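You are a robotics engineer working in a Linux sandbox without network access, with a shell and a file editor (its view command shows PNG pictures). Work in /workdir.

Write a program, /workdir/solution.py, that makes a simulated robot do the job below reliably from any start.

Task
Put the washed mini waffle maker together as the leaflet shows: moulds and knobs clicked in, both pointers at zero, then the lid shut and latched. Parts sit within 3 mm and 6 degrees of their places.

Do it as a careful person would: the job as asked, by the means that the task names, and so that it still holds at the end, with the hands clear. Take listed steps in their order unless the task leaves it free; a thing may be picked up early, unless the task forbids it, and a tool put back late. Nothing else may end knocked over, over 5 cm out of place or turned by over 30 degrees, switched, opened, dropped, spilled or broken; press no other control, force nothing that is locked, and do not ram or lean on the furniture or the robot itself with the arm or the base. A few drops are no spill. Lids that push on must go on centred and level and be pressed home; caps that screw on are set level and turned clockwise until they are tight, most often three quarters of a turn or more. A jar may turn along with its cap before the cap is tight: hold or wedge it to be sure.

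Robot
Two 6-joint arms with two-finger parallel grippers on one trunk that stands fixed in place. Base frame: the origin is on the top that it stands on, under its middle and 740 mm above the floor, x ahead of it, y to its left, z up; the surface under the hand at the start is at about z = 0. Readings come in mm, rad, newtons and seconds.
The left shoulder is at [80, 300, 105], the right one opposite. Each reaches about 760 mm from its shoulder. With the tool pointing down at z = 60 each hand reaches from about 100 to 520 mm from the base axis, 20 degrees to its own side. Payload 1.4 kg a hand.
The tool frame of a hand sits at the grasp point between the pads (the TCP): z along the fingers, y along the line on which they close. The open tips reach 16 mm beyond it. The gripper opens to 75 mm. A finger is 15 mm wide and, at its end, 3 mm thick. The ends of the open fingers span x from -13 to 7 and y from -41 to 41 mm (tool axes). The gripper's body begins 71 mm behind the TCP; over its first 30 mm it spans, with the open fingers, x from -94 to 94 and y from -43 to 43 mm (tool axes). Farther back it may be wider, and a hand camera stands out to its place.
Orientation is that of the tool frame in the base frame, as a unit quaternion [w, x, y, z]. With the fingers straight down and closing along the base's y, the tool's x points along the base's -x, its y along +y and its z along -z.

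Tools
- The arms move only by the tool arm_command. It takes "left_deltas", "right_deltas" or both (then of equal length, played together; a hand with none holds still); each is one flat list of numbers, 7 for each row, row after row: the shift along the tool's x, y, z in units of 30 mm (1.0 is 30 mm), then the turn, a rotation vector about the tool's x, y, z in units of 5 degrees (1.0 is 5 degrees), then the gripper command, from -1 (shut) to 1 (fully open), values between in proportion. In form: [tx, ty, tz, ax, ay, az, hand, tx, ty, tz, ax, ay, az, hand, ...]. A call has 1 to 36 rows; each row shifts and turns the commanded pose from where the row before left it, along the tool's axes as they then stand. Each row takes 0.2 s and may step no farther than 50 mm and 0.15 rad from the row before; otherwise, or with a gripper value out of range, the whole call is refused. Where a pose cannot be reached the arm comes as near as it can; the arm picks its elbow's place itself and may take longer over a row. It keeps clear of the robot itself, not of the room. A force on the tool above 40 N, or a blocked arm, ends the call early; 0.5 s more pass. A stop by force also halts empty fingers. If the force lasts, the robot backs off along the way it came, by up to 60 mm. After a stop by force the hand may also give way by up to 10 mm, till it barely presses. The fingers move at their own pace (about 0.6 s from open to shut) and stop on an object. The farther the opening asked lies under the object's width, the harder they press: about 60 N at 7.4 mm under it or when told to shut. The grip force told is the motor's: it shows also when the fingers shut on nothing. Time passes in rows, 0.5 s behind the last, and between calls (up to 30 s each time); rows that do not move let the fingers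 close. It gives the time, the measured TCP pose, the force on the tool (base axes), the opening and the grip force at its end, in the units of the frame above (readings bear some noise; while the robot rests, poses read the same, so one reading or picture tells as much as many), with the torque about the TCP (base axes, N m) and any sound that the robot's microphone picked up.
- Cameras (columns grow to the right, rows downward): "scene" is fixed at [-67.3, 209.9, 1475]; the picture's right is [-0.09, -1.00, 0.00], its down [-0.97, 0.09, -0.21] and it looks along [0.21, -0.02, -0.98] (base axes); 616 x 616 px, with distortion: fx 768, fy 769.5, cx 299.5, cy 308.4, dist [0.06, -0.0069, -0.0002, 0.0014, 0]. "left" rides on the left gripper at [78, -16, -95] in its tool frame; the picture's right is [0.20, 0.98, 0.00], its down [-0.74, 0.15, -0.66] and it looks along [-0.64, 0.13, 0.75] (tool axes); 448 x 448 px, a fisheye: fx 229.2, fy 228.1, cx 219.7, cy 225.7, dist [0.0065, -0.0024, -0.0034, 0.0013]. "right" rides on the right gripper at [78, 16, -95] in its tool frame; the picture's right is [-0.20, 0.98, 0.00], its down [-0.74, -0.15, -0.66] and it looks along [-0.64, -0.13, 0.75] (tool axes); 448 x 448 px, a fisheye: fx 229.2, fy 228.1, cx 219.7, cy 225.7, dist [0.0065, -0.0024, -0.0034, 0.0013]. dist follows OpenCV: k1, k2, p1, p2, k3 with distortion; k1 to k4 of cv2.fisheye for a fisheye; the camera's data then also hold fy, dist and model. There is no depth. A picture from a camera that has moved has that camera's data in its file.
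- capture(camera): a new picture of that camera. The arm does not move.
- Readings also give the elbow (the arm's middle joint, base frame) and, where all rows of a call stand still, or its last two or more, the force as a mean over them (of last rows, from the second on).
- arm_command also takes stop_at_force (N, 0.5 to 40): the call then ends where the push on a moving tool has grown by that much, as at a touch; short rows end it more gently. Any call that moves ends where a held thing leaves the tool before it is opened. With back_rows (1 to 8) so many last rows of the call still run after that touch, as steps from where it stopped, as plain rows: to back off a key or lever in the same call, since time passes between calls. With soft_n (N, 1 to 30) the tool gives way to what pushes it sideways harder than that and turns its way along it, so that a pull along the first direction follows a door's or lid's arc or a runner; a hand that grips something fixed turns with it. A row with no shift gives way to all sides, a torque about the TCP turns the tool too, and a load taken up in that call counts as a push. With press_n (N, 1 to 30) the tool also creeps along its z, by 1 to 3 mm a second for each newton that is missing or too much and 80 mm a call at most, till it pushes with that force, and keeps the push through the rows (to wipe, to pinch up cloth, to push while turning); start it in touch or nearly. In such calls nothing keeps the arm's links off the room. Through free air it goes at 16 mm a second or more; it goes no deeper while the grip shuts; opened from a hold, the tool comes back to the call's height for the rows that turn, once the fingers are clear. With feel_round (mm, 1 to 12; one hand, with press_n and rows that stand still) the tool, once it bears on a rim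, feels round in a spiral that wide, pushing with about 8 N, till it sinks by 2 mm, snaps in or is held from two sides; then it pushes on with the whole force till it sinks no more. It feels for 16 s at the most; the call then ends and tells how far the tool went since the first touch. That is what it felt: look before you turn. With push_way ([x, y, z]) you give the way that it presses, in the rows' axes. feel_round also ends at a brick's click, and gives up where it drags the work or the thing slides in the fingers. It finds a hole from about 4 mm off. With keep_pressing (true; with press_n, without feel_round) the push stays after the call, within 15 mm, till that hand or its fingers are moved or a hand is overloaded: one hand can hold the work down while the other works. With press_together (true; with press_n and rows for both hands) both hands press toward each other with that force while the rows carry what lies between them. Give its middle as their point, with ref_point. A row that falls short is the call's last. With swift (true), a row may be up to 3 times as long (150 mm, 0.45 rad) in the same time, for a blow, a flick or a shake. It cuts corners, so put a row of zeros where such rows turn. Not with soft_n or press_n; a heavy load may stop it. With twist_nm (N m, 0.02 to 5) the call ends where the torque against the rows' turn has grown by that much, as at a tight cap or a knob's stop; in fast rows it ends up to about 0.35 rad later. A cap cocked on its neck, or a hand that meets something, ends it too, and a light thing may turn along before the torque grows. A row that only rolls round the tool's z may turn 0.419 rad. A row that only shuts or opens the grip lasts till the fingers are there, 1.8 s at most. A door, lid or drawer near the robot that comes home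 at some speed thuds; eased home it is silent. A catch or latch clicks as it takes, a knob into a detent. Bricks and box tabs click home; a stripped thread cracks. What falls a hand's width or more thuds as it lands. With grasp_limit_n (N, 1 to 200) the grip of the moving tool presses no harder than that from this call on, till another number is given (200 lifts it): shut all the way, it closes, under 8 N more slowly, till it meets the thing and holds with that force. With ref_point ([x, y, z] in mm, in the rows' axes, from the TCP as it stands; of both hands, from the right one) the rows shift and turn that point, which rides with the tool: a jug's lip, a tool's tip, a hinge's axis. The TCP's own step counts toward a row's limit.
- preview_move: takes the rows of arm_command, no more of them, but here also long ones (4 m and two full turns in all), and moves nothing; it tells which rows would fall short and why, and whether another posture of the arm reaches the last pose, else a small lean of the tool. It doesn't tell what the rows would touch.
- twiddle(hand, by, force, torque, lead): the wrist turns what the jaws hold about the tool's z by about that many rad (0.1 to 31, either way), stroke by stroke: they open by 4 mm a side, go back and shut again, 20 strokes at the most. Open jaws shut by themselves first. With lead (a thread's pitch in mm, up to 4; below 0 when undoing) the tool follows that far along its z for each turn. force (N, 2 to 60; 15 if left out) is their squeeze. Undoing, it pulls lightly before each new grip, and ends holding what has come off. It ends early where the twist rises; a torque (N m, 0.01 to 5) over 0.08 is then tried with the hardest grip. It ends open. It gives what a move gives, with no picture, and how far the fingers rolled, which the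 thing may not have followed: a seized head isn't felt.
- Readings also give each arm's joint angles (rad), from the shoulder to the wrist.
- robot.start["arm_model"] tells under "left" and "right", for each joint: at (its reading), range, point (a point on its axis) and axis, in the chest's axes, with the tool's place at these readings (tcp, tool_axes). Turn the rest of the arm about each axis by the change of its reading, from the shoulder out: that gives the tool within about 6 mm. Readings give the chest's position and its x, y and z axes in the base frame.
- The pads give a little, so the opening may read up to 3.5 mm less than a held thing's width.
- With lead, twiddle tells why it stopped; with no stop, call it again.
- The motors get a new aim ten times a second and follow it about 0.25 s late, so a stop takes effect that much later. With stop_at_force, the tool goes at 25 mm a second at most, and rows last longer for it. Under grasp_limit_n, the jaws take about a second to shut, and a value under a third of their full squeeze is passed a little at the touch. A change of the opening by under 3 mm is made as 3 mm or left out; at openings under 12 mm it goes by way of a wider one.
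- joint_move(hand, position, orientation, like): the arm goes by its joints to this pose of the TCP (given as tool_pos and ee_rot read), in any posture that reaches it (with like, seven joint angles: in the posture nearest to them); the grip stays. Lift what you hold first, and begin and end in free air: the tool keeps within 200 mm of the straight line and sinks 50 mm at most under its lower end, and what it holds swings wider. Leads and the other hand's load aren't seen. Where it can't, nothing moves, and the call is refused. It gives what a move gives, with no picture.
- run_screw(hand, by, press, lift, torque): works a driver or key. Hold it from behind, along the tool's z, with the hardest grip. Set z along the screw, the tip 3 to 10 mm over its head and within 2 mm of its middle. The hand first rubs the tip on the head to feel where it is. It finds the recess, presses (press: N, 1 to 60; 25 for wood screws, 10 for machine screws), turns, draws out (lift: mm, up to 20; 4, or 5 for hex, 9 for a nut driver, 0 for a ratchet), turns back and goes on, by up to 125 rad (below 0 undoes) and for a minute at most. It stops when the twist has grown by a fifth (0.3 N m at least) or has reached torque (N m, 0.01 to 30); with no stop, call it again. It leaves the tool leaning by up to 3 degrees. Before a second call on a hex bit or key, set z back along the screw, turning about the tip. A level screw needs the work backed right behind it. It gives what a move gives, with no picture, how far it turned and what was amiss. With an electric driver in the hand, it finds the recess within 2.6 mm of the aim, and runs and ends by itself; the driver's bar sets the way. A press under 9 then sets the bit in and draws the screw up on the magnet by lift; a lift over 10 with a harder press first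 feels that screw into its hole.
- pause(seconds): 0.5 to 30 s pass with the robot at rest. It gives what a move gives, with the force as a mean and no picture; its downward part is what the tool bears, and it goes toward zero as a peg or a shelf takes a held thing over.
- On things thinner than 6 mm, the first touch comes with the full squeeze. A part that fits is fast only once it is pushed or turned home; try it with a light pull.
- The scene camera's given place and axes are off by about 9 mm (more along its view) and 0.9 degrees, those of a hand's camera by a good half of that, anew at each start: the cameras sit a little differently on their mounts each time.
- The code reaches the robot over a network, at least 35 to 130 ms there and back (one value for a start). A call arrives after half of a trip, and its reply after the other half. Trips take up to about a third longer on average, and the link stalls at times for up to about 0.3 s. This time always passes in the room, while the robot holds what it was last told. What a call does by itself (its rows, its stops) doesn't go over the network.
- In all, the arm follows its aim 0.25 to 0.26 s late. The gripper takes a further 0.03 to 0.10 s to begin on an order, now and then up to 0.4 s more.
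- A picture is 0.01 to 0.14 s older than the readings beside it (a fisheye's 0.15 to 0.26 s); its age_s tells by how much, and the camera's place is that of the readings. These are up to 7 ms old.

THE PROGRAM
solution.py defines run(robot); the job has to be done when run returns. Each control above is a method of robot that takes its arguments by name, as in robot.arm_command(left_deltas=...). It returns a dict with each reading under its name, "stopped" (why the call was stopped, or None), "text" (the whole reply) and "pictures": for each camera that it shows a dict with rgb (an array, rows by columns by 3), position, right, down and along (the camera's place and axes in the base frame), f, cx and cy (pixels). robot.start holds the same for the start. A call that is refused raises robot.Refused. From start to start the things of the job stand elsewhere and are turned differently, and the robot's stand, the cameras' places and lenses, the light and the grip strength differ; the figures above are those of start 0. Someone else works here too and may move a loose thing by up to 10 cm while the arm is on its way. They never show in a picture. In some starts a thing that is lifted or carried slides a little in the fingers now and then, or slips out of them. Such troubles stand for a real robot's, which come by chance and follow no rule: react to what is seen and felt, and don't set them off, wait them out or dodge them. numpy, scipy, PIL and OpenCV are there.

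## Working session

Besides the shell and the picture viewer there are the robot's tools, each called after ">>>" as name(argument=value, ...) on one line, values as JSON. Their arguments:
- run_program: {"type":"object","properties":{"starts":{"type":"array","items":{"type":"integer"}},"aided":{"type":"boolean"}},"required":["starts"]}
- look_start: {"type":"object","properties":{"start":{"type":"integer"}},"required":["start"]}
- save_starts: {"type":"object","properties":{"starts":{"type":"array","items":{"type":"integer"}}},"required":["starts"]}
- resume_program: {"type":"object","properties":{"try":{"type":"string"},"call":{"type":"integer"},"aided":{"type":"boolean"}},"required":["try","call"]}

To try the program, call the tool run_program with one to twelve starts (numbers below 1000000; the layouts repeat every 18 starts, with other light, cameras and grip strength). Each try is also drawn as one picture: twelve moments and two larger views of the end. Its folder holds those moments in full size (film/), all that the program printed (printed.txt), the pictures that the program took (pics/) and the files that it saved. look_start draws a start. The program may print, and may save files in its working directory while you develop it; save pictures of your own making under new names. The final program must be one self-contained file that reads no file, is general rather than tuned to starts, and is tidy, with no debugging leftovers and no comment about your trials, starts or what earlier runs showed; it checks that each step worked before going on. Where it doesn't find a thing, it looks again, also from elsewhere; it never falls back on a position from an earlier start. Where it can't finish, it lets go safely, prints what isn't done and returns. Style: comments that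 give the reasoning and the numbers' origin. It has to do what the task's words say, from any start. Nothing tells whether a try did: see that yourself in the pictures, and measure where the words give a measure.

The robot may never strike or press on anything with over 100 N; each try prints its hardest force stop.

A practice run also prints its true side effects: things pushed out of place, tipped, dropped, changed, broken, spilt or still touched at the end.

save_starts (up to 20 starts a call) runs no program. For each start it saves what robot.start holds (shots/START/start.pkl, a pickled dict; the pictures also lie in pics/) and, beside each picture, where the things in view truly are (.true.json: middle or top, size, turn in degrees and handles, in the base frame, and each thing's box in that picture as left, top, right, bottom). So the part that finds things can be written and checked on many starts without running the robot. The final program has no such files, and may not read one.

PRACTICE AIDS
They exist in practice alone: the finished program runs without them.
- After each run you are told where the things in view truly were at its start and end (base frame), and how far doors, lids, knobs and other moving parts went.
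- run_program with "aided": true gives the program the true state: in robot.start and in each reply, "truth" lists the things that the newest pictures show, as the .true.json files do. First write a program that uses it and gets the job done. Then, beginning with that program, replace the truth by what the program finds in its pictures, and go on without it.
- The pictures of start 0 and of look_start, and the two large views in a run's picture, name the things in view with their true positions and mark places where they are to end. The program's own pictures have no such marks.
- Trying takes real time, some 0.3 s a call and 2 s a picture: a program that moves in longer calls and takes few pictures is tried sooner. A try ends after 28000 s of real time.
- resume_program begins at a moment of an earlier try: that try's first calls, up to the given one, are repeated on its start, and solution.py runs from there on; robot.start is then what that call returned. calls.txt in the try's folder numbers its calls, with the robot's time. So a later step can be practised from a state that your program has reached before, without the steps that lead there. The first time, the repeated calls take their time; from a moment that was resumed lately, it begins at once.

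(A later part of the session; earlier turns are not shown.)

```bash
cd /workdir && cat src/10_geometry.py src/20_arm.py
```

```text
import itertools

import cv2
import numpy as np
from scipy.ndimage import gaussian_filter1d, maximum_filter1d
from scipy.optimize import least_squares
from scipy.spatial.transform import Rotation


class Trouble(Exception):
    """A step did not work; the text says what was seen or felt."""


# --------------------------------------------------------------------------- geometry
# Poses are 4x4 matrices. Lengths are in mm; angles are in degrees unless marked as rad.

def rot(vector):
    """Rotation matrix of a rotation vector (rad)."""
    return cv2.Rodrigues(np.asarray(vector, float).reshape(3, 1))[0]


def frame(turn=np.eye(3), place=(0, 0, 0)):
    pose = np.eye(4)
    pose[:3, :3], pose[:3, 3] = turn, place
    return pose


def shift(x=0.0, y=0.0, z=0.0):
    return frame(place=(x, y, z))


def spin(x=0.0, y=0.0, z=0.0):
    return frame(rot(np.radians([x, y, z])))


def inv(pose):
    return frame(pose[:3, :3].T, -pose[:3, :3].T @ pose[:3, 3])


def carry(pose, points):
    return np.asarray(points, float) @ pose[:3, :3].T + pose[:3, 3]


def from_six(six):
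    """Pose from a shift and a rotation vector (rad)."""
    return frame(rot(six[3:]), six[:3])


def to_six(pose):
    return np.r_[pose[:3, 3], Rotation.from_matrix(pose[:3, :3]).as_rotvec()]


def yaw_of(pose):
    return np.degrees(np.arctan2(pose[1, 0], pose[0, 0]))


def wrap(angle, period=360.0):
    return (angle + period / 2) % period - period / 2


def flat(x, y, yaw=0.0, z=0.0):
    """Pose of a thing that stands level."""
    return shift(x, y, z) @ spin(z=yaw)


def gap(a, b):
    """Level distance between two poses."""
    return float(np.hypot(*(a[:2, 3] - b[:2, 3])))


def tool_down(place, yaw=0.0, pitch=0.0):
    """Tool pose with the fingers down, swung forward by pitch toward the heading yaw.
    The hand's camera then sits behind the fingers and looks along the heading."""
    return flat(place[0], place[1], yaw, place[2]) @ spin(y=180 - pitch)

# A solid is a box with rounded upright edges, as a row: the inverse of its middle's pose (12),
# its half sizes (3) and the radius of the rounding.

def solid(pose, xs, ys, zs, radius=0.0):
    low, high = np.array([xs, ys, zs], float).T
    return np.r_[inv(pose @ shift(*(low + high) / 2))[:3].ravel(), (high - low) / 2, radius]


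def within(solids, points):
    """The points in the axes of each solid."""
    rows = solids[:, :12].reshape(-1, 3, 4)
    return points @ rows[:, :, :3].transpose(0, 2, 1) + rows[:, None, :, 3]


def distances(solids, points):
    """Distance of each point from the nearest solid; negative inside one."""
    def corner(a, b):
        return np.hypot(np.maximum(a, 0), np.maximum(b, 0)) + np.minimum(np.maximum(a, b), 0)
    beyond, radius = np.abs(within(solids, points)) - solids[:, None, 12:15], solids[:, 15, None]
    return corner(corner(beyond[..., 0] + radius, beyond[..., 1] + radius) - radius, beyond[..., 2]).min(0)


def hidden(solids, eye, points):
    """Which points lie behind a solid as seen from the eye."""
    if not len(solids):
        return np.zeros(len(points), bool)
    start, half = within(solids, points), solids[:, None, 12:15]
    way = within(solids, eye[None]) - start + 1e-9
    a, b = (-half - start) / way, (half - start) / way
    enter, leave = np.minimum(a, b).max(2), np.maximum(a, b).min(2)
    return ((enter < leave) & (leave > 0) & (enter < 1)).any(0)



# --------------------------------------------------------------------------- the arms

JOINTS = [0, 1, 3, 4, 5, 6]     # the readings list seven angles; the third is not a joint
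# Friction lets each joint rest up to this far behind its command (rad). A joint that is always
# eased in from the same side lags by the same amount, so the tool repeats to about 0.5 mm.
# The elbow comes from the other side than the shoulder: their lags then cancel at the tool.
APPROACH = np.array([1, 1, -1, 1, 1, 1])
DEAD_BAND = np.array([0.006, 0.024, 0.013, 0.019, 0.016, 0.016])
BACK_OFF = -APPROACH * np.array([0.020, 0.060, 0.045, 0.050, 0.045, 0.045])
EASE = (0.6, 0.3, 0.13, 0.05, 0.015, 0.0)
STRAIGHT_ELBOW = 0.42           # rad; the arm is stretched out at 0.24
MIRROR = np.diag([1.0, -1.0, 1.0, 1.0])
LEFT_MOUNT = frame(rot(np.radians([-34.4, -28.0, 74.8])), (78, -16, -95.5))
MOUNT = {"left": LEFT_MOUNT, "right": MIRROR @ LEFT_MOUNT @ np.diag([-1.0, 1.0, 1.0, 1.0])}


class Kinematics:
    """The arm as its motors see it, from robot.start["arm_model"]."""

    def __init__(self, model, chest):
        self.rest = np.array(model["at"])[JOINTS]
        self.limits = np.array(model["range"])[JOINTS]
        self.limits[2, 0] = STRAIGHT_ELBOW
        self.points = np.array(model["point"])[JOINTS] + chest
        axes = np.array(model["axis"])[JOINTS]
        self.axes = axes / np.linalg.norm(axes, axis=1, keepdims=True)
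        u, _, vt = np.linalg.svd(np.array(model["tool_axes"]).T)
        self.tool = frame(u @ vt, np.array(model["tcp"]) + chest)

    def chain(self, q):
        """The tool's pose, and each joint's axis with a point on it."""
        turn, place = np.eye(3), np.zeros(3)
        axes, points = np.zeros((6, 3)), np.zeros((6, 3))
        for i in range(6):
            axes[i], points[i] = turn @ self.axes[i], turn @ self.points[i] + place
            turn = turn @ rot(self.axes[i] * (q[i] - self.rest[i]))
            place = points[i] - turn @ self.points[i]
        return frame(turn, place) @ self.tool, axes, points

    def forward(self, q, jacobian=False):
        pose, axes, points = self.chain(q)
        if jacobian:
            return pose, np.vstack([np.cross(axes, pose[:3, 3] - points).T, axes.T])
        return pose

    def inverse(self, pose, q):
        """Joint angles near q that give the pose, or None."""
        weight = np.array([1, 1, 1, 200, 200, 200.0])       # 200 mm: the wrist's length
        for _ in range(25):
            now, jacobian = self.forward(q, True)
            turn = Rotation.from_matrix(pose[:3, :3] @ now[:3, :3].T).as_rotvec()
            error = np.r_[pose[:3, 3] - now[:3, 3], turn] * weight
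            if np.abs(error).max() < 0.01:
                return q
            jacobian *= weight[:, None]
            step = np.linalg.solve(jacobian.T @ jacobian + 4 * np.eye(6), jacobian.T @ error)
            q = q + step * min(1.0, 0.4 / np.abs(step).max())
            q[2] = max(q[2], 0.27)                          # keep the elbow up
        return None

    def room(self, q):
        """Least distance of a joint from its limit (rad)."""
        return min((q - self.limits[:, 0]).min(), (self.limits[:, 1] - q).min())


class Arm:
    """One arm with its gripper and camera.

    The motors' readings are off by a constant for each joint and a small lean of the base, and
    the camera is off on its mount. These are measured from pictures; every pose that goes in or
    out of this class is a true one.
    """

    def __init__(self, robot, hand):
        self.robot, self.hand = robot, hand
        self.kin = Kinematics(robot.start["arm_model"][hand], np.array(robot.start["chest position"]))
        self.foot = self.kin.points[0, :2]
        self.offsets, self.base, self.mount = np.zeros(6), np.eye(4), MOUNT[hand]
        self.lag = APPROACH * DEAD_BAND
        self.opening, self.snaps, self.clicks = 75.0, 0, 0
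        self.q = self.kin.rest
        self.aim = self.q_aim = None        # the command, which rows are relative to
        self.read(robot.start)

    # ---- model

    def model(self, q):
        return self.base @ self.kin.forward(q + self.offsets)

    @property
    def pose(self):
        return self.model(self.q)

    def joints(self, pose, margin=0.07):
        """Joint angles for a true pose, or None. The margin leaves room for BACK_OFF."""
        guess = self.kin.rest.copy()
        way = pose[:2, 3] - self.foot
        guess[0] = -np.arctan2(way[1], way[0])
        guess[5] = np.radians(wrap(np.degrees(guess[0] + np.arctan2(-pose[0, 1], pose[1, 1]))))
        q = self.kin.inverse(inv(self.base) @ pose, guess)
        if q is None or self.kin.room(q - self.offsets) < margin:
            return None
        return q - self.offsets

    def above(self, q, height):
        """Joint angles that lie this high over q and from which shoulder and elbow alone, each
        going its APPROACH way, bring the tool straight down to q."""
        for _ in range(4):
            pose, jacobian = self.kin.forward(q + self.offsets, True)
            way = pose[:2, 3] - self.foot
            out = way @ jacobian[:2, 1:3] / np.linalg.norm(way)
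            step = np.array([0, -1, np.clip(out[0] / out[1], 0, 0.6), 0, 0, 0])
            q = q + step * height / 4 / (jacobian[2] @ step)
        return q

    # ---- calls to the robot

    def call(self, control, **arguments):
        try:
            return self.read(getattr(self.robot, control)(**arguments))
        except self.robot.Refused as refusal:
            raise Trouble("the robot refused a move: %s" % refusal)

    def read(self, reply):
        self.reply = reply
        w, x, y, z = reply[self.hand + "_ee_rot"]
        self.reading = frame(Rotation.from_quat([x, y, z, w]).as_matrix(), reply[self.hand + "_tool_pos"])
        angles = np.array(reply[self.hand + "_joint angles"])[JOINTS]
        q = self.kin.inverse(self.reading, angles)      # the tool's place is the steadier reading
        self.q = angles if q is None else q
        self.width = reply[self.hand + "_gripper_width"]
        self.force = np.array(reply[self.hand + "_wrist_force"])
        heard = reply.get("text", "").partition("heard:")[2].partition("\n")[0]
        self.snaps += "snap" in heard
        self.clicks += "click" in heard
        return reply

    def sync(self):
        """Make the command known again: stops and presses move it. Needs free air."""
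        q = np.clip(self.q, self.kin.limits[:, 0] + 0.01, self.kin.limits[:, 1] - 0.01)
        self.aim, self.q_aim = self.kin.forward(q), q
        x, y, z, w = Rotation.from_matrix(self.aim[:3, :3]).as_quat()
        self.call("joint_move", hand=self.hand, position=self.aim[:3, 3].tolist(),
                  orientation=[float(w), float(x), float(y), float(z)])

    def send(self, steps, **options):
        """Play steps (shift and rotation vector in the tool's axes) with the present opening."""
        grip = float(np.clip(self.opening / 37.5 - 1, -1, 1))
        rows = [[*(step[:3] / 30).tolist(), *(np.degrees(step[3:]) / 5).tolist(), grip] for step in steps]
        for i in range(0, len(rows), 36):
            reply = self.call("arm_command", **{self.hand + "_deltas": sum(rows[i:i + 36], [])}, **options)
            if reply["stopped"]:
                self.aim, self.q_aim = self.reading, self.q
                break
        return reply

    def play(self, path, **options):
        """Command a list of joint angles, a row for each, or more where the step is long."""
        steps = []
        for q in path:
            q = np.clip(q, self.kin.limits[:, 0] + 0.005, self.kin.limits[:, 1] - 0.005)
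            six = to_six(inv(self.aim) @ self.kin.forward(q))
            count = int(max(np.linalg.norm(six[:3]) / 42, np.linalg.norm(six[3:]) / 0.13)) + 1
            for between in np.linspace(self.q_aim, q, count + 1)[1:]:
                pose = self.kin.forward(between)
                steps.append(to_six(inv(self.aim) @ pose))
                self.aim = pose
            self.q_aim = q
        return self.send(steps, **options)

    def move(self, path, **options):
        """Play a path through free air."""
        reply = self.play(path, **options)
        if reply["stopped"]:
            raise Trouble("the %s arm was stopped: %s" % (self.hand, reply["stopped"]))
        return reply

    def grip(self, opening, rows=3, **options):
        self.opening = opening
        return self.send(np.zeros((rows, 6)), **options)

    # ---- moves

    def line(self, start, goal, step=12.0):
        """Joint path along a straight line between two true poses."""
        six = to_six(inv(start) @ goal)
        count = int(max(np.linalg.norm(six[:3]) / step, np.linalg.norm(six[3:]) / 0.1)) + 1
        path = [self.joints(start @ from_six(six * (i + 1) / count), 0.0) for i in range(count)]
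        return [q for q in path if q is not None]

    def raised(self, q, height):
        """q lifted to at least this height; where the wrist is at its limit the tool tips up."""
        pose = self.model(q)
        if pose[2, 3] >= height:
            return q
        lifted = shift(z=height - pose[2, 3]) @ pose
        high = self.kin.inverse(inv(self.base) @ lifted, q + self.offsets)
        if high is not None and self.kin.room(high - self.offsets) > 0.01:
            return high - self.offsets
        return self.above(q, height - pose[2, 3])

    def column(self, q, height):
        """Path from q straight up to the height."""
        return [q] + [self.raised(q, level) for level in np.arange(height, self.model(q)[2, 3], -20.0)[::-1]]

    def across(self, stations, height):
        """Path through these joint angles that nowhere sinks under the height."""
        return [self.raised(q, height) for a, b in zip(stations, stations[1:])
                for q in np.linspace(a, b, int(np.abs(b - a).max() / 0.09) + 2)[1:]]

    def settle(self, q, tolerance=np.inf, path=None):
        """Come to rest at q from the APPROACH side, learning the lag until the tool is within
        tolerance. The path, if any, leads to where the approach begins."""
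        for attempt in range(5):
            back = q + BACK_OFF
            if attempt or path is None:
                path = [(self.q_aim + back) / 2]
            self.move(path + [back, back] + [q + self.lag + (BACK_OFF - self.lag) * e for e in EASE])
            miss = np.linalg.norm(self.pose[:3, 3] - self.model(q)[:3, 3])
            if miss > 25:
                raise Trouble("the %s hand stays %.0f mm from its aim" % (self.hand, miss))
            usual = APPROACH * DEAD_BAND
            self.lag = np.clip(self.lag + 0.7 * (q - self.q), usual - 0.02, usual + 0.02)
            if miss < tolerance * (1 + attempt / 4):
                return

    def descend(self, q, **options):
        """From a settled pose given by above(), go down to q: the other joints stay stuck."""
        start, goal = self.q_aim.copy(), self.q_aim.copy()
        goal[1:3] = (q + self.lag)[1:3]
        return self.play([goal + (start - goal) * e for e in (0.85, 0.65, 0.45) + EASE[1:]], **options)

    def follow(self, path, slack, most=30.0, force=None):
        """Go along a joint path under a load; yields after each call how far the tool trails (mm).
        The soft wrist gives way to the load, so the three big joints put the command ahead by what
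        the tool trailed, up to most. While it trails by more than slack, a point is tried again."""
        lead, last = np.zeros(3), self.q
        for i, q in enumerate(path):
            friction, last = DEAD_BAND * np.tanh((q - last) / 0.004), q
            jacobian = self.kin.forward(q + self.offsets, True)[1]
            options = {} if force is None else {"grasp_limit_n": float(force[i])}
            for _ in range(3):
                goal = q + friction + np.r_[np.linalg.solve(jacobian[:3, :3], lead), 0, 0, 0]
                self.move(list(np.linspace(self.q_aim, goal, 4)[1:]), **options)
                trail = self.model(q)[:3, 3] - self.pose[:3, 3]
                lead = 0.95 * lead + 0.7 * trail
                lead *= min(1, most / np.linalg.norm(lead))
                yield np.linalg.norm(trail)
                if np.linalg.norm(trail) < slack:
                    break

    def slide(self, way, rows=1, **options):
        """Shift the command by way (base axes), in so many rows."""
        return self.send([np.r_[self.pose[:3, :3].T @ way / rows, 0, 0, 0]] * rows, **options)

    def press(self, force, way=(0, 0, 0), rows=5, **options):
        """Bear straight down with the force, while the command shifts by way."""
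        down = self.pose[:3, :3].T @ [0, 0, -1]
        return self.slide(np.array(way, float), rows, press_n=force, push_way=down.tolist(), **options)

    def rise(self, height):
        """Lift by this much. After a press the command lies deep below the tool, so it is raised
        in steps until the readings follow."""
        goal = self.pose[2, 3] + height
        for _ in range(14):
            if self.pose[2, 3] > goal:
                break
            self.slide(np.array([0, 0, 16.0]), 2)
        self.sync()

    def look(self):
        return View(self, self.robot.capture(camera=self.hand)["pictures"][self.hand])
```

```bash
cd /workdir && cat src/30_vision.py src/40_maker.py
```

```text
# --------------------------------------------------------------------------- pictures and edges
# There is no depth, but every thing's shape is known. A thing is found by laying short pieces of
# its edges ("marks") over a picture and moving them until they lie on the picture's edges.
# A mark is a row: point (3), direction along the edge (3), direction across it (3), kind, half length.

LINE, BRIGHTER, DARKER, EITHER = 0, 1, -1, 2    # a dark line, or a step toward the "across" side


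def edge(start, end, across, kind, spacing=9.0):
    start, end = np.array(start, float), np.array(end, float)
    length = np.linalg.norm(end - start)
    count = max(1, round(length / spacing))
    return np.array([np.r_[start + (end - start) * (i + 0.5) / count, (end - start) / length, across,
                           kind, length / count / 2] for i in range(count)])


def rectangle(half_x, half_y, z, side, kind, corner=2.0, spacing=9.0):
    """The four straight sides; "across" points outward (side 1) or inward (side -1)."""
    x, y = half_x - corner, half_y - corner
    return np.vstack([edge((s * half_x, -y, z), (s * half_x, y, z), (s * side, 0, 0), kind, spacing)
                      for s in (1, -1)] +
                     [edge((-x, s * half_y, z), (x, s * half_y, z), (0, s * side, 0), kind, spacing)
                      for s in (1, -1)])


def circle(radius, z, side, kind, count=16):
    angles = (np.arange(count) + 0.5) * 2 * np.pi / count
    return np.array([[radius * c, radius * s, z, -s, c, 0, side * c, side * s, 0, kind, 1.5]
                     for c, s in zip(np.cos(angles), np.sin(angles))])


def moved(pose, marks):
    turn = pose[:3, :3].T
    return np.hstack([carry(pose, marks[:, :3]), marks[:, 3:6] @ turn, marks[:, 6:9] @ turn, marks[:, 9:]])


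def facing(marks, eye):
    """Sine of the angle under which the eye sees the wall that each mark's "across" stands on."""
    sight = eye - marks[:, :3]
    return (sight * marks[:, 6:9]).sum(1) / np.linalg.norm(sight, axis=1)


# Outline of the left hand's fingers as its camera sees it, in the tool's axes with the fingers
# shut: side, ends of the edge, outward direction, least opening at which it shows.
FINGER_EDGES = [
    (1, (6.2, 22.56, -65.8), (6.09, 22.67, -52.96), (0, 1, 0), 0),
    (1, (6.37, 21.28, -48.15), (6.97, 5.02, -10.86), (0, 1, 0), 0),
    (1, (7.24, 4.42, -4.47), (7.22, 1.43, 12.13), (0, 1, 0), 0),
    (1, (-50.11, 2.84, -34.51), (-7.18, -0.33, 10.75), (0, -1, 0), 8),
    (1, (6.98, -23.46, -65.38), (6.59, -33.85, -65.48), (0, 0, 1), 55),
    (-1, (4.7, -26.02, -57.76), (4.93, -8.0, -15.08), (0, -1, 0), 0),
    (-1, (4.68, -6.44, -8.86), (4.5, -3.12, 10.0), (0, -1, 0), 0),
    (-1, (-51.64, -1.65, -36.15), (-9.7, 0.91, 10.59), (0, 1, 0), 44),
    (-1, (1.12, -24.05, -63.19), (-25.18, -23.73, -63.36), (0, -1, -0.3), 44)]
FINGER_HULL = np.array([[7, 0, 16], [7, 3, 16], [-3, 0, 16], [-3, 3, 16], [7, 27, -60], [-55, 27, -60],
                        [-55, 0, -40], [7, 0, -70], [7, 27, -72]], float)


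class View:
    """A picture of a hand's fisheye camera, with the readings that belong to it."""

    def __init__(self, arm, picture):
        self.arm, self.q, self.width = arm, arm.q.copy(), arm.width
        self.rgb = np.ascontiguousarray(picture["rgb"])
        self.gray = self.rgb.astype(np.float32).mean(2)
        self.focal = np.array([picture["f"], picture["fy"]])
        self.centre = np.array([picture["cx"], picture["cy"]])
        self.dist = picture["dist"]
        self._free = None

    @property
    def camera(self):
        return self.arm.model(self.q) @ self.arm.mount

    def project(self, camera, points):
        local = (np.asarray(points, float) - camera[:3, 3]) @ camera[:3, :3]
        radius = np.hypot(local[..., 0], local[..., 1]) + 1e-9
        angle = np.arctan2(radius, local[..., 2])
        square, k = np.minimum(angle, 1.4) ** 2, self.dist
        bent = angle * (1 + square * (k[0] + square * (k[1] + square * (k[2] + square * k[3]))))
        return local[..., :2] * (bent / radius)[..., None] * self.focal + self.centre

    @property
    def free(self):
        """Pixels inside the lens's circle that show neither the fingers nor the gripper's body."""
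        if self._free is None:
            mask = np.ones(self.gray.shape, np.uint8)
            cv2.circle(mask, tuple(np.round(self.centre).astype(int).tolist()), 252, 0, -1)
            body = [[x, y, z] for x in (-94, 8) for y in (-43, 0, 43) for z in (-68, -150)]
            fingers = [(FINGER_HULL + [0, self.width / 2, 0]) * [1, side, 1] for side in (1, -1)]
            for solid in fingers + [body]:
                outline = cv2.convexHull(self.project(self.arm.mount, solid).astype(np.int32))
                cv2.fillConvexPoly(mask, outline, 1)
            mask[[0, -1]] = mask[:, [0, -1]] = 1
            self._free = cv2.dilate(mask, np.ones((7, 7), np.uint8)) == 0
        return self._free

    def shows(self, camera, points):
        pixel = np.round(self.project(camera, points)).astype(int).clip(0, len(self.gray) - 1)
        return self.free[pixel[..., 1], pixel[..., 0]]

    def sample(self, image, pixels, how=cv2.INTER_CUBIC):
        grid = pixels.reshape(len(pixels), -1, 2).astype(np.float32)
        values = cv2.remap(image, grid, None, how, borderMode=cv2.BORDER_REPLICATE)
        return values.reshape(pixels.shape[:-1] + image.shape[2:])

    def find_edges(self, camera, marks, reach):
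        """For each mark, the best edge of its kind within reach (pixels) across it: its place,
        the direction across in the picture, and its contrast relative to the brightness there."""
        blur, fine = max(0.8, reach / 5), 0.5
        along = marks[:, None, 3:6] * marks[:, 10, None, None] * np.linspace(-0.8, 0.8, 5)[:, None]
        pixels = self.project(camera, marks[:, None, :3] + along)
        across = (pixels[:, 4] - pixels[:, 0])[:, ::-1] * [-1, 1]
        across /= np.linalg.norm(across, axis=1, keepdims=True) + 1e-9
        side = self.project(camera, marks[:, :3] + marks[:, 6:9] / 2) - pixels[:, 2]
        across *= np.where((side * across).sum(1, keepdims=True) < 0, -1, 1)
        steps = np.arange(-reach - 3, reach + 3.01, fine)
        profile = self.sample(self.gray, pixels[:, :, None] + across[:, None, None] * steps[:, None]).mean(1)
        slope = gaussian_filter1d(profile, blur / fine, order=1) * blur / fine
        bend = gaussian_filter1d(profile, blur / fine, order=2) * (blur / fine) ** 2
        kind = marks[:, 9:10]
        signal = np.where(kind == LINE, bend, np.where(kind == EITHER, np.abs(slope), slope * kind))
        contrast = (signal - (kind == LINE) * np.abs(slope) / 2) / (gaussian_filter1d(profile, 6) + 10)
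        peak = (signal >= np.roll(signal, 1, 1)) & (signal > np.roll(signal, -1, 1)) & (np.abs(steps) <= reach)
        merit = np.where(peak, contrast * np.exp(-0.5 * (steps / reach) ** 2), 0)
        row, best = np.arange(len(marks)), merit.argmax(1).clip(1, len(steps) - 2)
        before, top, after = (signal[row, best + i] for i in (-1, 0, 1))
        offset = steps[best] + fine * np.clip((before - after) / np.minimum(2 * (before + after) - 4 * top, -1e-9), -1, 1)
        return pixels[:, 2] + across * offset[:, None], across, np.where(merit[row, best] > 0, contrast[row, best], 0)


class Fit:
    """A thing's pose after fitting its marks to one or more views.

    sights(pose) lists (view, camera, marks in the thing's own frame). The pose may leave the prior
    by about spread (mm and degrees, in the thing's axes). The search narrows by reaches.
    """

    def __init__(self, sights, prior, spread, reaches, start=None, faint=0.04):
        stiffness = 1 / np.r_[spread[:3], np.radians(spread[3:])] ** 2
        nudges = [from_six(six) for six in np.diag([0.1, 0.1, 0.1, 0.001, 0.001, 0.001])]
        self.pose = prior if start is None else start
        self.share, self.count, self.error = 0.0, 0, np.full(6, np.inf)
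        for reach in reaches:
            rows, used = [], sights(self.pose)
            for view, camera, marks in used:
                if len(marks):
                    local = inv(self.pose) @ camera
                    found, across, contrast = view.find_edges(local, marks, reach)
                    misses = [((view.project(inv(nudge) @ local, marks[:, :3]) - found) * across).sum(1)
                              for nudge in [np.eye(4)] + nudges]
                    rows.append(np.column_stack([contrast] + misses))
            if not rows:
                return
            rows = np.vstack(rows)
            trust, miss = np.minimum(rows[:, 0] / faint, 1), rows[:, 1]
            slopes = (rows[:, 2:] - miss[:, None]) / [0.1, 0.1, 0.1, 0.001, 0.001, 0.001]
            off, step = to_six(inv(prior) @ self.pose), np.zeros(6)
            for scale in reach * np.array([0.6, 0.4, 0.3, 0.2, 0.2, 0.2]):
                # Cauchy weights: marks that found the wrong edge soon count for nothing.
                weight = trust ** 2 / (1 + ((miss + slopes @ step) / scale) ** 2) / (2 * scale) ** 2
                normal = slopes.T @ (slopes * weight[:, None]) + np.diag(stiffness)
                step = -np.linalg.solve(normal, slopes.T @ (weight * miss) + stiffness * off)
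            self.pose = self.pose @ from_six(step)
        self.marks = np.vstack([marks for _, _, marks in used])
        self.hits = (np.abs(miss + slopes @ step) < 0.7) & (trust > 0.5)
        self.share, self.count = self.hits.mean(), int(self.hits.sum())
        self.covariance = np.linalg.inv(normal)
        self.error = np.sqrt(np.diag(self.covariance))


def calibrate_mount(arm, views):
    """Where the camera sits on the hand, from the outline of the dark fingers at several openings."""
    mirror = np.eye(4) if arm.hand == "left" else MIRROR
    nominal = MOUNT[arm.hand]
    # The fitted thing is the hand, in a frame at the nominal camera, where the mount's errors arise.
    sights = [(view, np.eye(4), moved(inv(nominal) @ mirror, np.vstack(
        [moved(shift(y=side * view.width / 2), edge(a, b, out, BRIGHTER, 6.0))
         for side, a, b, out, least in FINGER_EDGES if view.width >= least]))) for view in views]
    fit = Fit(lambda pose: sights, np.eye(4), (6, 6, 6, 0.5, 0.5, 0.5), (25, 15, 8, 4, 3, 2), faint=0.15)
    if fit.share < 0.5:
        raise Trouble("the %s camera does not make out its fingers" % arm.hand)
    arm.mount = nominal @ inv(fit.pose)
    for view in views:
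        view._free = None
    return fit


# --------------------------------------------------------------------------- the maker
# Its frame: origin on the table under the middle of the base's four mould seats, x away from the
# panel, y away from the lid. The sizes were measured from pictures of it.

FLOOR = 37.0                # height of the plates, on which the parts sit
RIM = 3.0                   # height of the rims round the seats
LID_SEATS = shift(0.5, -183.3, -0.8)
HINGE = shift(0, -91.7, 51)
LATCH = shift(-116.5, 0, 46.5)      # the hinge of the latch's flap, which lies open toward -x
HINGE_BLOCKS = solid(np.eye(4), (-90, 98), (-105, -78), (20, 56))
LEAN = 28.0                 # the leaflets' lean from upright
CORNERS = [(1, 1), (1, -1), (-1, 1), (-1, -1)]


def seat_marks():
    """The walls of the seats' rims, which show as dark lines."""
    z = FLOOR + RIM / 2
    mould = np.vstack([rectangle(27.35, 27.35, z, -1, LINE), rectangle(30.05, 30.05, z, 1, LINE)])
    cup = np.vstack([circle(13.4, z, -1, LINE, 14), circle(15.9, z, 1, LINE, 14)])
    trough = np.vstack([rectangle(11.35, 34.45, z, -1, LINE), rectangle(14.0, 37.05, z, 1, LINE)])
    return np.vstack([moved(shift(35 * x, 35 * y), mould) for x, y in CORNERS] +
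                     [moved(LID_SEATS @ shift(35 * x, 35 * y), mould) for x, y in CORNERS] +
                     [moved(shift(84 * x, 57.8 * y), cup) for x, y in CORNERS] +
                     [moved(shift(84 * x), trough) for x in (1, -1)])


SEAT_MARKS = seat_marks()


def maker_sight(view, pose, seated=(), held=None):
    """The marks of the open maker that a view should show: the rims, and the tops of the seated parts."""
    local = inv(pose) @ view.camera
    eye = local[:3, 3]
    solids = [HINGE_BLOCKS] + ([held.solid(inv(pose) @ view.arm.model(view.q), 2)] if held else [])
    parts = [part.solid(grow=1) for part in seated]
    # A wall shows as a line only if it is about half a pixel wide or more.
    wide = facing(SEAT_MARKS, eye) * RIM * view.focal[0] / np.linalg.norm(SEAT_MARKS[:, :3] - eye, axis=1)
    groups = [(SEAT_MARKS[wide > 0.55], parts)]
    for i, part in enumerate(seated):
        marks = part.kind.marks(carry(inv(part.pose), eye))
        groups.append((moved(part.pose, marks[marks[:, 2] > 5]), parts[:i] + parts[i + 1:]))
    marks = np.vstack([marks[~hidden(np.array(solids + others), eye, marks[:, :3])] for marks, others in groups])
    return view, view.camera, marks[view.shows(local, marks[:, :3])]


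def plan_view(view, camera, centre, half, z, step):
    """Pixels of the points of a level square grid; rows run along x, columns along y."""
    offsets = np.arange(-half, half + step / 2, step)
    x, y = np.meshgrid(centre[0] + offsets, centre[1] + offsets, indexing="ij")
    points = np.stack([x, y, np.full_like(x, z)], -1)
    return points, view.project(camera, points)


def search_maker(view, seated=(), held=None):
    """Find the maker anywhere in a view: match the pattern of its rims, seen from above, then fit."""
    step, half = 2.0, 380
    points, pixels = plan_view(view, view.camera, view.arm.model(view.q)[:2, 3], half, FLOOR, step)
    log = np.log(view.gray + 10)
    lines = np.clip(cv2.morphologyEx(cv2.GaussianBlur(log, (0, 0), 0.7), cv2.MORPH_BLACKHAT, np.ones((5, 5))), 0, 0.25)
    seen = view.shows(view.camera, points)
    plan = view.sample(cv2.GaussianBlur(lines, (0, 0), 0.7), pixels, cv2.INTER_LINEAR) * seen
    weight = cv2.GaussianBlur(seen.astype(np.float32), (0, 0), 6) + 1e-3
    plan = cv2.GaussianBlur((plan - cv2.GaussianBlur(plan, (0, 0), 6) / weight) * seen, (0, 0), 1.5)
    middle, size, guesses = shift(y=-88), 100, []
    for yaw in range(-30, 31, 3):
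        for scale in (0.93, 1.0, 1.07):     # the camera's height is not yet known well
            cells = np.round(carry(spin(z=yaw) @ inv(middle), SEAT_MARKS[:, :3]) * scale / step).astype(int) + size
            pattern = np.zeros((2 * size + 1,) * 2, np.float32)
            np.add.at(pattern, (cells[:, 0], cells[:, 1]), 1)
            score = cv2.matchTemplate(plan, pattern, cv2.TM_CCORR)
            i, j = np.unravel_index(score.argmax(), score.shape)
            eye = view.camera[:3, 3]
            x, y, z = eye + (points[i + size, j + size] - eye) / scale
            guesses.append((score[i, j], flat(x, y, yaw, z - FLOOR) @ inv(middle)))
    guesses.sort(key=lambda guess: -guess[0])
    fits = [Fit(lambda pose: [maker_sight(view, pose, seated, held)], guess, (20, 20, 20, 5, 5, 5),
                (10, 6, 4, 3, 2, 2))
            for _, guess in guesses[:12]]
    return max(fits, key=lambda fit: fit.count)


def calibrate_arm(arm, sightings):
    """Joint offsets, lean of the base and the maker's place from (joint angles, camera pose in the
    maker's frame) pairs. The maker stands level on the table, which fixes heights and tilts."""
    foot = shift(*arm.foot)
    # Spread of the unknowns: six joints and two leans (rad), the base's height (mm).
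    spread = np.array([0.01, 0.03, 0.03, 0.03, 0.03, 0.08, 0.015, 0.015, 3.0])

    def misses(values):
        arm.offsets = values[:6]
        arm.base = foot @ from_six(np.r_[0, 0, values[8], values[6:8], 0]) @ inv(foot)
        maker = flat(*values[9:])
        errors = [to_six(inv(maker @ camera @ inv(arm.mount)) @ arm.model(q)) for q, camera in sightings]
        return np.r_[(np.array(errors) / [0.7, 0.7, 0.7, 0.004, 0.004, 0.004]).ravel(), values[:9] / spread]

    q, camera = sightings[0]
    first = arm.model(q) @ arm.mount @ inv(camera)
    best = least_squares(misses, np.r_[np.zeros(9), first[:2, 3], yaw_of(first)], loss="soft_l1",
                         x_scale=np.r_[spread, 5, 5, 1])
    return flat(*best.x[9:]), np.sqrt(np.mean(misses(best.x) ** 2))


def find_wall(views, maker):
    """The side wall's foot as a line y = y0 + slope * x: a step from the bright table to the duller
    wall that lies in the same place in all views, unlike the arm's shadows."""
    nearest = carry(maker, [[104, 77, 0], [-151, 77, 0]])[:, 1].max()
    xs, ys = np.arange(40.0, 500.0, 6.0), np.arange(nearest - 40, nearest + 200, 2.0)
    best = (0.0, nearest + 15, 0.0)
    for slope in np.arange(-0.08, 0.081, 0.01):
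        x, y = np.meshgrid(xs, ys, indexing="ij")
        points = np.stack([x, y + slope * (x - maker[0, 3]), np.zeros_like(x)], -1)
        total, count = np.zeros(len(ys)), np.full(len(ys), 25.0)
        for view in views:
            eye = view.camera[:3, 3]
            over = carry(inv(maker), points + (eye - points) * (FLOOR + 8) / eye[2])
            seen = view.shows(view.camera, points) & (np.linalg.norm(points - eye, axis=2) < 2 * eye[2])
            seen &= (over[..., 1] > 82) | (over[..., 0] < -156)
            light = view.sample(np.log(view.gray + 10), view.project(view.camera, points), cv2.INTER_LINEAR)
            step = -gaussian_filter1d(light, 1.0, order=1)
            total += (np.clip(step, -0.04, 0.04) * seen).sum(0)
            count += seen.sum(0)
        score = total / count * (ys > nearest)
        best = max(best, (score.max(), ys[score.argmax()], slope))
    return best


def find_leaflets(views, maker, wall):
    """The leaflets behind the work: x of their foot, and y of both sides of the gap between them.
    Their plane is the one on which the views' prints agree; the gap is the dull stretch in it."""
    views = [view for view in views if view.camera[0, 2] > 0.2]
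    lights = [np.log(view.gray + 10) for view in views]
    inks = [np.clip(cv2.GaussianBlur(light, (0, 0), 1.5) - cv2.GaussianBlur(light, (0, 0), 6), -0.2, 0.2)
            for light in lights]

    def stack(images, x, ys, ups):
        y, up = np.meshgrid(ys, ups)
        points = carry(shift(x) @ spin(y=LEAN), np.stack([0 * y, y, up], -1))
        seen = np.array([view.shows(view.camera, points) & (np.linalg.norm(points - view.camera[:3, 3], axis=2) < 420)
                         for view in views])
        return seen * np.array([view.sample(image, view.project(view.camera, points), cv2.INTER_LINEAR)
                                for view, image in zip(views, images)]), seen.sum(0)

    def agreement(x):
        ink, count = stack(inks, x, np.arange(wall - 500, wall, 3.0), np.arange(0, 300, 3.0))
        own = (ink ** 2).sum(0)
        return ((ink.sum(0) ** 2 - own) / np.maximum(count - 1, 1)).sum() / ((own * (count > 1)).sum() + 10)

    rough = max(maker[0, 3] + np.arange(100, 290, 8.0), key=agreement)
    x = max(rough + np.arange(-6, 7, 3.0), key=agreement)
    ys = np.arange(wall - 300, wall - 850, -3.0)
    light, count = stack(lights, x, ys, np.arange(90, 260, 3.0))
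    light, seen = light.sum(0) / np.maximum(count, 1), (count > 0).sum(0) > 5
    paper = np.array([np.percentile(column[rows > 0], 80) for column, rows in zip(light.T[seen], count.T[seen])])
    dull = np.r_[0, np.cumsum(np.mean(np.percentile(paper, (20, 80))) - paper)]
    first, last = np.unravel_index(np.triu(dull - dull[:, None]).argmax(), (len(dull),) * 2)
    return x, ys[seen][first], ys[seen][last - 1]
```

```bash
cd /workdir && cat src/50_parts.py src/60_room.py
```

```text
# --------------------------------------------------------------------------- the parts
# A part's frame: origin in the middle of its underside, z up. A trough is long in y, and a knob's
# pointer lies along x, so that each part is in place when it has its seat's frame.

MOULD_FOOT = np.vstack([rectangle(26.8, 26.8, 0, 1, BRIGHTER, 6.5, 6)] +
                       [moved(spin(z=turn) @ shift(20.3, 20.3), circle(6.5, 0, 1, BRIGHTER, 8)[:2])
                        for turn in range(0, 360, 90)])
MOULD_TOP = moved(shift(z=14), MOULD_FOOT)
MOULD_HOLLOW = circle(24.8, 14, 1, BRIGHTER, 36)
MOULD_STUDS = np.vstack([moved(shift(x, y), rectangle(2.2, 2.2, 11.9, 1, DARKER, 0.5))
                         for x in (-18, -6, 6, 18) for y in (-18, -6, 6, 18) if abs(x) + abs(y) < 30])
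TROUGH_MOUTH = rectangle(9.85, 33.05, 15, 1, BRIGHTER, 3, 4)
CUP_MOUTH = circle(11.75, 16, 1, BRIGHTER, 24)
KNOB_TOP, KNOB_FOOT = circle(13.15, 17.1, 1, EITHER, 24), circle(13.5, 0, 1, EITHER, 24)
KNOB_POINTER = np.vstack([edge((1.5, 1.45 * s, 18.2), (12, 1.45 * s, 18.2), (0, s, 0), BRIGHTER, 2.5)
                          for s in (1, -1)])


def mould_marks(eye):
    """A mould is darker than what is round it, and its hollow is darker than its top. From afar the
    studs' tops show only against their near sides."""
    top, wall = MOULD_TOP.copy(), facing(MOULD_TOP, eye)
    top[wall > 0, 9] = EITHER
    studs = (facing(MOULD_STUDS, eye) > 0.25) | (np.linalg.norm(eye) < 210)
    return np.vstack([top[(wall < 0) | (wall > 0.2)], MOULD_FOOT[wall > 0.05], MOULD_HOLLOW, MOULD_STUDS[studs]])


def knob_marks(eye):
    return np.vstack([KNOB_TOP, KNOB_FOOT[facing(KNOB_FOOT, eye) > 0.2], KNOB_POINTER])


class Kind:
    """A kind of part: half its size in plan, its height, the turn after which it looks the same
    (0 if round), its marks as seen from an eye, and whether it clicks into its seat."""

    def __init__(self, name, half, height, period, marks, clicks):
        self.name, self.half, self.height, self.period = name, np.array(half), height, period
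        self.marks, self.clicks = marks, clicks
        self.round = period in (0, 360)
        self.rounding = half[0] if self.round else 3.0


MOULD = Kind("mould", (27, 27), 14, 90, mould_marks, True)
TROUGH = Kind("drip trough", (11, 34), 15, 180, lambda eye: TROUGH_MOUTH, False)
CUP = Kind("corner cup", (13, 13), 16, 0, lambda eye: CUP_MOUTH, False)
HEAT = Kind("heat knob", (13.5, 13.5), 18, 360, knob_marks, True)
TIMER = Kind("timer knob", (13.5, 13.5), 18, 360, knob_marks, True)


SURE = 0.55                 # a part's weight from half its marks at 170 mm, or all at 340 mm


class Part:
    """A part at a pose; its weight says how well it has been seen there."""

    def __init__(self, kind, pose, weight=0.0):
        self.kind, self.pose, self.weight = kind, pose, weight

    def solid(self, base=np.eye(4), grow=0.0):
        x, y = self.kind.half + grow
        return solid(base @ self.pose, (-x, x), (-y, y), (0, self.kind.height + grow), self.kind.rounding + grow)

    def outline(self):
        """Points round its underside."""
        if self.kind.round:
            return carry(self.pose, circle(self.kind.half[0], 0, 1, 0, 12)[:, :3])
        return carry(self.pose, rectangle(*self.kind.half, 0, 1, 0, -1, 7)[:, :3])


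def part_sight(view, camera, kind, pose, solids=()):
    local = inv(pose) @ camera
    marks = kind.marks(local[:3, 3])
    return view, camera, marks[view.shows(local, marks[:, :3]) & ~hidden(solids, camera[:3, 3], carry(pose, marks[:, :3]))]


def fit_part(view, kind, guess, solids=(), reaches=(5, 3, 2, 2), sink=1.5):
    """Fit a part that stands level; sink is the doubt (mm) about the height that it stands at."""
    camera = view.camera
    spread = (8, 8, sink, 0.3, 0.3, 10 if kind.period else 0.1)
    return Fit(lambda pose: [part_sight(view, camera, kind, pose, solids)], guess, spread, reaches)


def colours(view, camera, pose, points):
    return view.sample(view.rgb, view.project(camera, carry(pose, points))[None], cv2.INTER_LINEAR)[0].astype(float)


def pointer_of(view, camera, pose):
    """Direction of the darkest ray on a knob's top, how much darker it is than the rest of the
    top, and how uneven that rest is (both as logarithms)."""
    angles = np.radians(np.arange(0, 360, 5))
    rays = np.array([[r * np.cos(a), r * np.sin(a), 18] for a in angles for r in (4, 6, 8, 10)])
    light = np.log(colours(view, camera, pose, rays).max(1) + 10).reshape(len(angles), -1)
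    best = light.mean(1).argmin()
    rest = np.abs(wrap(np.degrees(angles - angles[best]))) > 40
    return np.degrees(angles[best]), np.median(np.median(light[rest], 0) - light[best]), light[rest].std()


def confirm(view, kind, guess, solids):
    """The part that a candidate really is, or None. Colours are taken against the surroundings,
    so that the light and the camera's cast drop out."""
    camera, (x, y), grid = view.camera, kind.half, np.linspace(-0.6, 0.6, 5)
    inner = np.log(colours(view, camera, guess, [[a * x, b * y, kind.height] for a in grid for b in grid]) + 5)
    outer = np.log(colours(view, camera, guess, rectangle(x + 7, y + 7, kind.height / 2, 1, 0, 4, 5)[:, :3]) + 5)
    tint = np.median(inner, 0) - np.percentile(outer, 70, axis=0)
    warmth, on_table = tint[0] - tint[2], guess[2, 3] < 10
    if kind is TIMER:
        turn, dark, uneven = pointer_of(view, camera, guess)
        if dark < 0.2 or uneven > 0.15:
            return None
        kind, guess = HEAT if warmth > 0.5 else TIMER, guess @ spin(z=turn)
    elif abs(warmth) > 0.3 or (kind is MOULD and on_table and tint.mean() > -0.5):
        return None
    elif kind is CUP and inner.mean(1).std() < 0.15:        # bright steel always shows a glint
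        return None
    fit = fit_part(view, kind, guess, solids, sink=3)
    whole = len(kind.marks(carry(inv(fit.pose), camera[:3, 3])))
    if fit.share < (0.55 if kind is MOULD else 0.68) or fit.count < (0.4 if kind is CUP else 0.45) * whole:
        return None
    if kind is TROUGH:      # any two long edges look like its sides, so both ends have to show
        ends = fit.marks[fit.hits, 7]
        if min((ends > 0.5).sum(), (ends < -0.5).sum()) < 2:
            return None
    if kind.period == 360:
        turn, dark, uneven = pointer_of(view, camera, fit.pose)
        if abs(wrap(turn)) > 12 or dark < 0.3 or uneven > 0.08:
            return None
    distance = np.linalg.norm(fit.pose[:3, 3] - camera[:3, 3])
    return Part(kind, flat(*fit.pose[:2, 3], yaw_of(fit.pose), fit.pose[2, 3]), (fit.count / whole * 250 / distance) ** 2)


def find_parts(view, solids, z=0.0):
    """The parts that a view shows upright at height z. Large ones come first, since their details
    resemble small ones."""
    eye, parts, taken = view.camera[:3, 3], [], []
    order = [MOULD, TIMER, TROUGH, CUP]
    for kind, guess, _ in sorted(candidates(view, z), key=lambda found: (order.index(found[0]), -found[2])):
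        top = carry(guess, [[0, 0, kind.height]])
        if hidden(np.array(taken), eye, top)[0] or hidden(solids, eye, Part(kind, guess).outline() + [0, 0, 15]).mean() > 0.6:
            continue
        part = confirm(view, kind, guess, solids)
        if part:
            parts.append(part)
            taken.append(part.solid(grow=8))
    return parts


def candidates(view, z=0.0):
    """Places where the edges seen from above resemble a part's top: (kind, pose, score)."""
    camera, step = view.camera, 1.5
    points, pixels = plan_view(view, camera, camera[:2, 3], 1.7 * (camera[2, 3] - z - 15), z + 15, step)
    plan = cv2.GaussianBlur(view.sample(np.log(view.gray + 10), pixels, cv2.INTER_LINEAR), (0, 0), 0.7)
    seen = view.shows(camera, points)
    gx, gy = np.gradient(plan)
    size = np.hypot(gx, gy) + 1e-6
    # Every clear edge counts alike, however strong: shadows and glints change contrast a lot.
    strength = seen / (size + 0.025)
    signed = [gx * strength, gy * strength]
    unsigned = [(gx * gx - gy * gy) / size * strength, 2 * gx * gy / size * strength]
    shapes = [(MOULD, 10, np.vstack([rectangle(27, 27, 0, 1, 0, 5, 1.5), circle(24.2, 0, 1, 0, 100)]), 0.3),
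              (TROUGH, 6, rectangle(10.2, 33.2, 0, 1, 0, 2, 1.5), 0.45),
              (CUP, 1, circle(12.1, 0, 1, 0, 100), 0.45), (TIMER, 360, circle(13.3, 0, 1, 0, 100), 0.3)]
    found = []
    for kind, turn, outline, least in shapes:
        yaws, scores = range(0, max(kind.period, 1), turn), []
        for yaw in yaws:
            marks = moved(spin(z=yaw), outline)
            reach = int(np.hypot(*kind.half) / step) + 2
            cells, (nx, ny) = np.round(marks[:, :2] / step).astype(int) + reach, marks[:, 6:8].T
            pairs = zip(unsigned, (nx * nx - ny * ny, 2 * nx * ny)) if kind is TIMER else zip(signed, (nx, ny))
            score = 0
            for image, values in pairs:
                pattern = np.zeros((2 * reach + 1,) * 2, np.float32)
                np.add.at(pattern, (cells[:, 0], cells[:, 1]), values / len(marks))
                score = score + cv2.filter2D(image.astype(np.float32), -1, pattern)
            scores.append(score)
        best, which = np.max(scores, 0), np.argmax(scores, 0)
        for i, j in np.argwhere((best > least) & (best == cv2.dilate(best, np.ones((13, 13))))):
            found.append((kind, flat(*points[i, j, :2], yaws[which[i, j]], z), best[i, j]))
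    return found


# --------------------------------------------------------------------------- the room
# The hand as points with a radius, in the tool's axes. The radii hold a margin that grows with the
# distance from the fingertips, which is all that the camera guides.

# Sections of a finger: z, x of its sloping front edge (the back edge is at 7), thickness, margin.
FINGER = np.array([(x, y, z, margin) for z, front, thick, margin in (
    (16, -3, 3, 0), (11, -8, 3.7, 0), (6, -13, 4.5, 0), (-3, -21, 6, 1), (-12, -30, 8, 2), (-24, -41, 14, 3),
    (-35, -51, 19, 4), (-47, -85, 28, 5), (-64, -85, 28, 5)) for x in np.linspace(front, 7, 3) for y in (0, thick)])
PALM = np.array([(x, y, z, 6) for x in (-94, -60, -26, 8) for y in (-43, 0, 43) for z in (-62, -82)] +
                [(-44, 0, z, 36) for z in (-100, -130, -160)] +         # the roll joint's housing
                [(85, -16, -95, 23), (50, -16, -95, 18)])               # the camera and its stalk


def hinged(angle):
    """How the lid has moved, in the maker's frame, when it is raised by this angle (180 is shut)."""
    return HINGE @ spin(x=-angle) @ inv(HINGE)


def arm_points(arm, q, opening):
    """Points (x, y, z, radius) of the hand and of the wrist, whose motor stands out 90 mm."""
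    pose, axes, points = arm.kin.chain(q + arm.offsets)
    finger = FINGER + [0, opening / 2, 0, 0]
    hand = np.vstack([finger, finger * [1, -1, 1, 1], PALM])
    middle = points[5] + axes[5] * ((points[4] - points[5]) @ axes[5])
    ring = [middle + 90 * axes[4] + 32 * (np.cos(a) * axes[3] + np.sin(a) * np.cross(axes[4], axes[3]))
            for a in np.arange(8) * np.pi / 4]
    places = np.vstack([carry(pose, hand[:, :3]), ring, points[3], (points[2] + points[3]) / 2])
    return np.column_stack([carry(arm.base, places), np.r_[hand[:, 3], [6] * 8, 48, 40]])


class Room:
    """What is known of the surroundings, to keep the arm clear of them."""

    def __init__(self, foot):
        self.maker, self.lid = None, 0.0
        self.loose, self.seated = [], []        # in the base frame and in the maker's
        self.rightmost = np.inf                 # right of all parts lie other people's things
        self.gap = None                         # the middle of the gap between the leaflets
        self.wall = None                        # y of the side wall
        # The robot's mast, and the plate and the housing of the arm's own foot.
        self.fixed = [solid(np.eye(4), (-50, 50), (-50, 50), (0, 400), 50),
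                      solid(shift(*foot), (-35, 35), (-100, 100), (0, 5)),
                      solid(shift(*foot), (-40, 40), (-40, 40), (0, 110), 40)]
        # The table, and the zone round the foot in which the robot refuses to have its hand.
        self.barred = [solid(np.eye(4), (-900, 900), (-900, 900), (-99, 0)),
                       solid(shift(*foot), (-72, 72), (-72, 72), (30, 150), 72)]

    def add_wall(self, y, slope):
        self.wall = y
        self.fixed.append(solid(flat(self.maker[0, 3], y, np.degrees(slope)), (-900, 900), (-2, 300), (0, 900)))

    def add_leaflets(self, x, left_end, right_start):
        """Two leaflets on deep stands, in one plane with a gap between."""
        self.gap = np.array([x, (left_end + right_start) / 2])
        for ys in ((left_end - 4, 900), (-900, right_start + 4)):
            self.fixed.append(solid(shift(x) @ spin(y=LEAN), (-5, 250), ys, (-140, 305)))

    def maker_solids(self, lid=None):
        pose, turned = self.maker, self.maker @ hinged(self.lid if lid is None else lid)
        return [solid(pose, (-151, 104), (-77, 77), (0, 38), 10),           # the base
                solid(pose, (-90, 98), (-105, -78), (20, 56)),              # the hinge
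                solid(turned, (-102, 102), (-260.5, -105), (2, 36), 10),
                solid(turned, (-112, -100), (-198, -169), (29, 35)),        # the lid's tab
                solid(turned, (-21, 21), (-294, -258), (20, 33)),           # its handle
                solid(pose, (-147, -113), (-15, 15), (38, 54))]             # the latch

    def standing(self):
        """All but the loose parts."""
        if self.maker is None:
            return np.array(self.fixed)
        seated = [part.solid(self.maker @ hinged(self.lid if part.pose[1, 3] < HINGE[1, 3] else 0))
                  for part in self.seated]
        return np.array(self.fixed + self.maker_solids() + seated)

    def things(self, without=None):
        loose = [part.solid() for part in self.loose if part is not without and part.weight > SURE]
        return np.vstack([self.standing(), *loose])

    def solids(self, without=None):
        return np.vstack([self.barred, self.things(without)])


def clearance(arm, q, opening, solids, held=None):
    """Least distance of the arm, and of the part in its fingers, from the solids, less the margins."""
    points = arm_points(arm, q, opening)
    if held is not None:
        outline = carry(arm.model(q), held.outline())
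        points = np.vstack([points, np.column_stack([outline, np.zeros(len(outline))])])
    return (distances(solids, points[:, :3]) - points[:, 3]).min()
```

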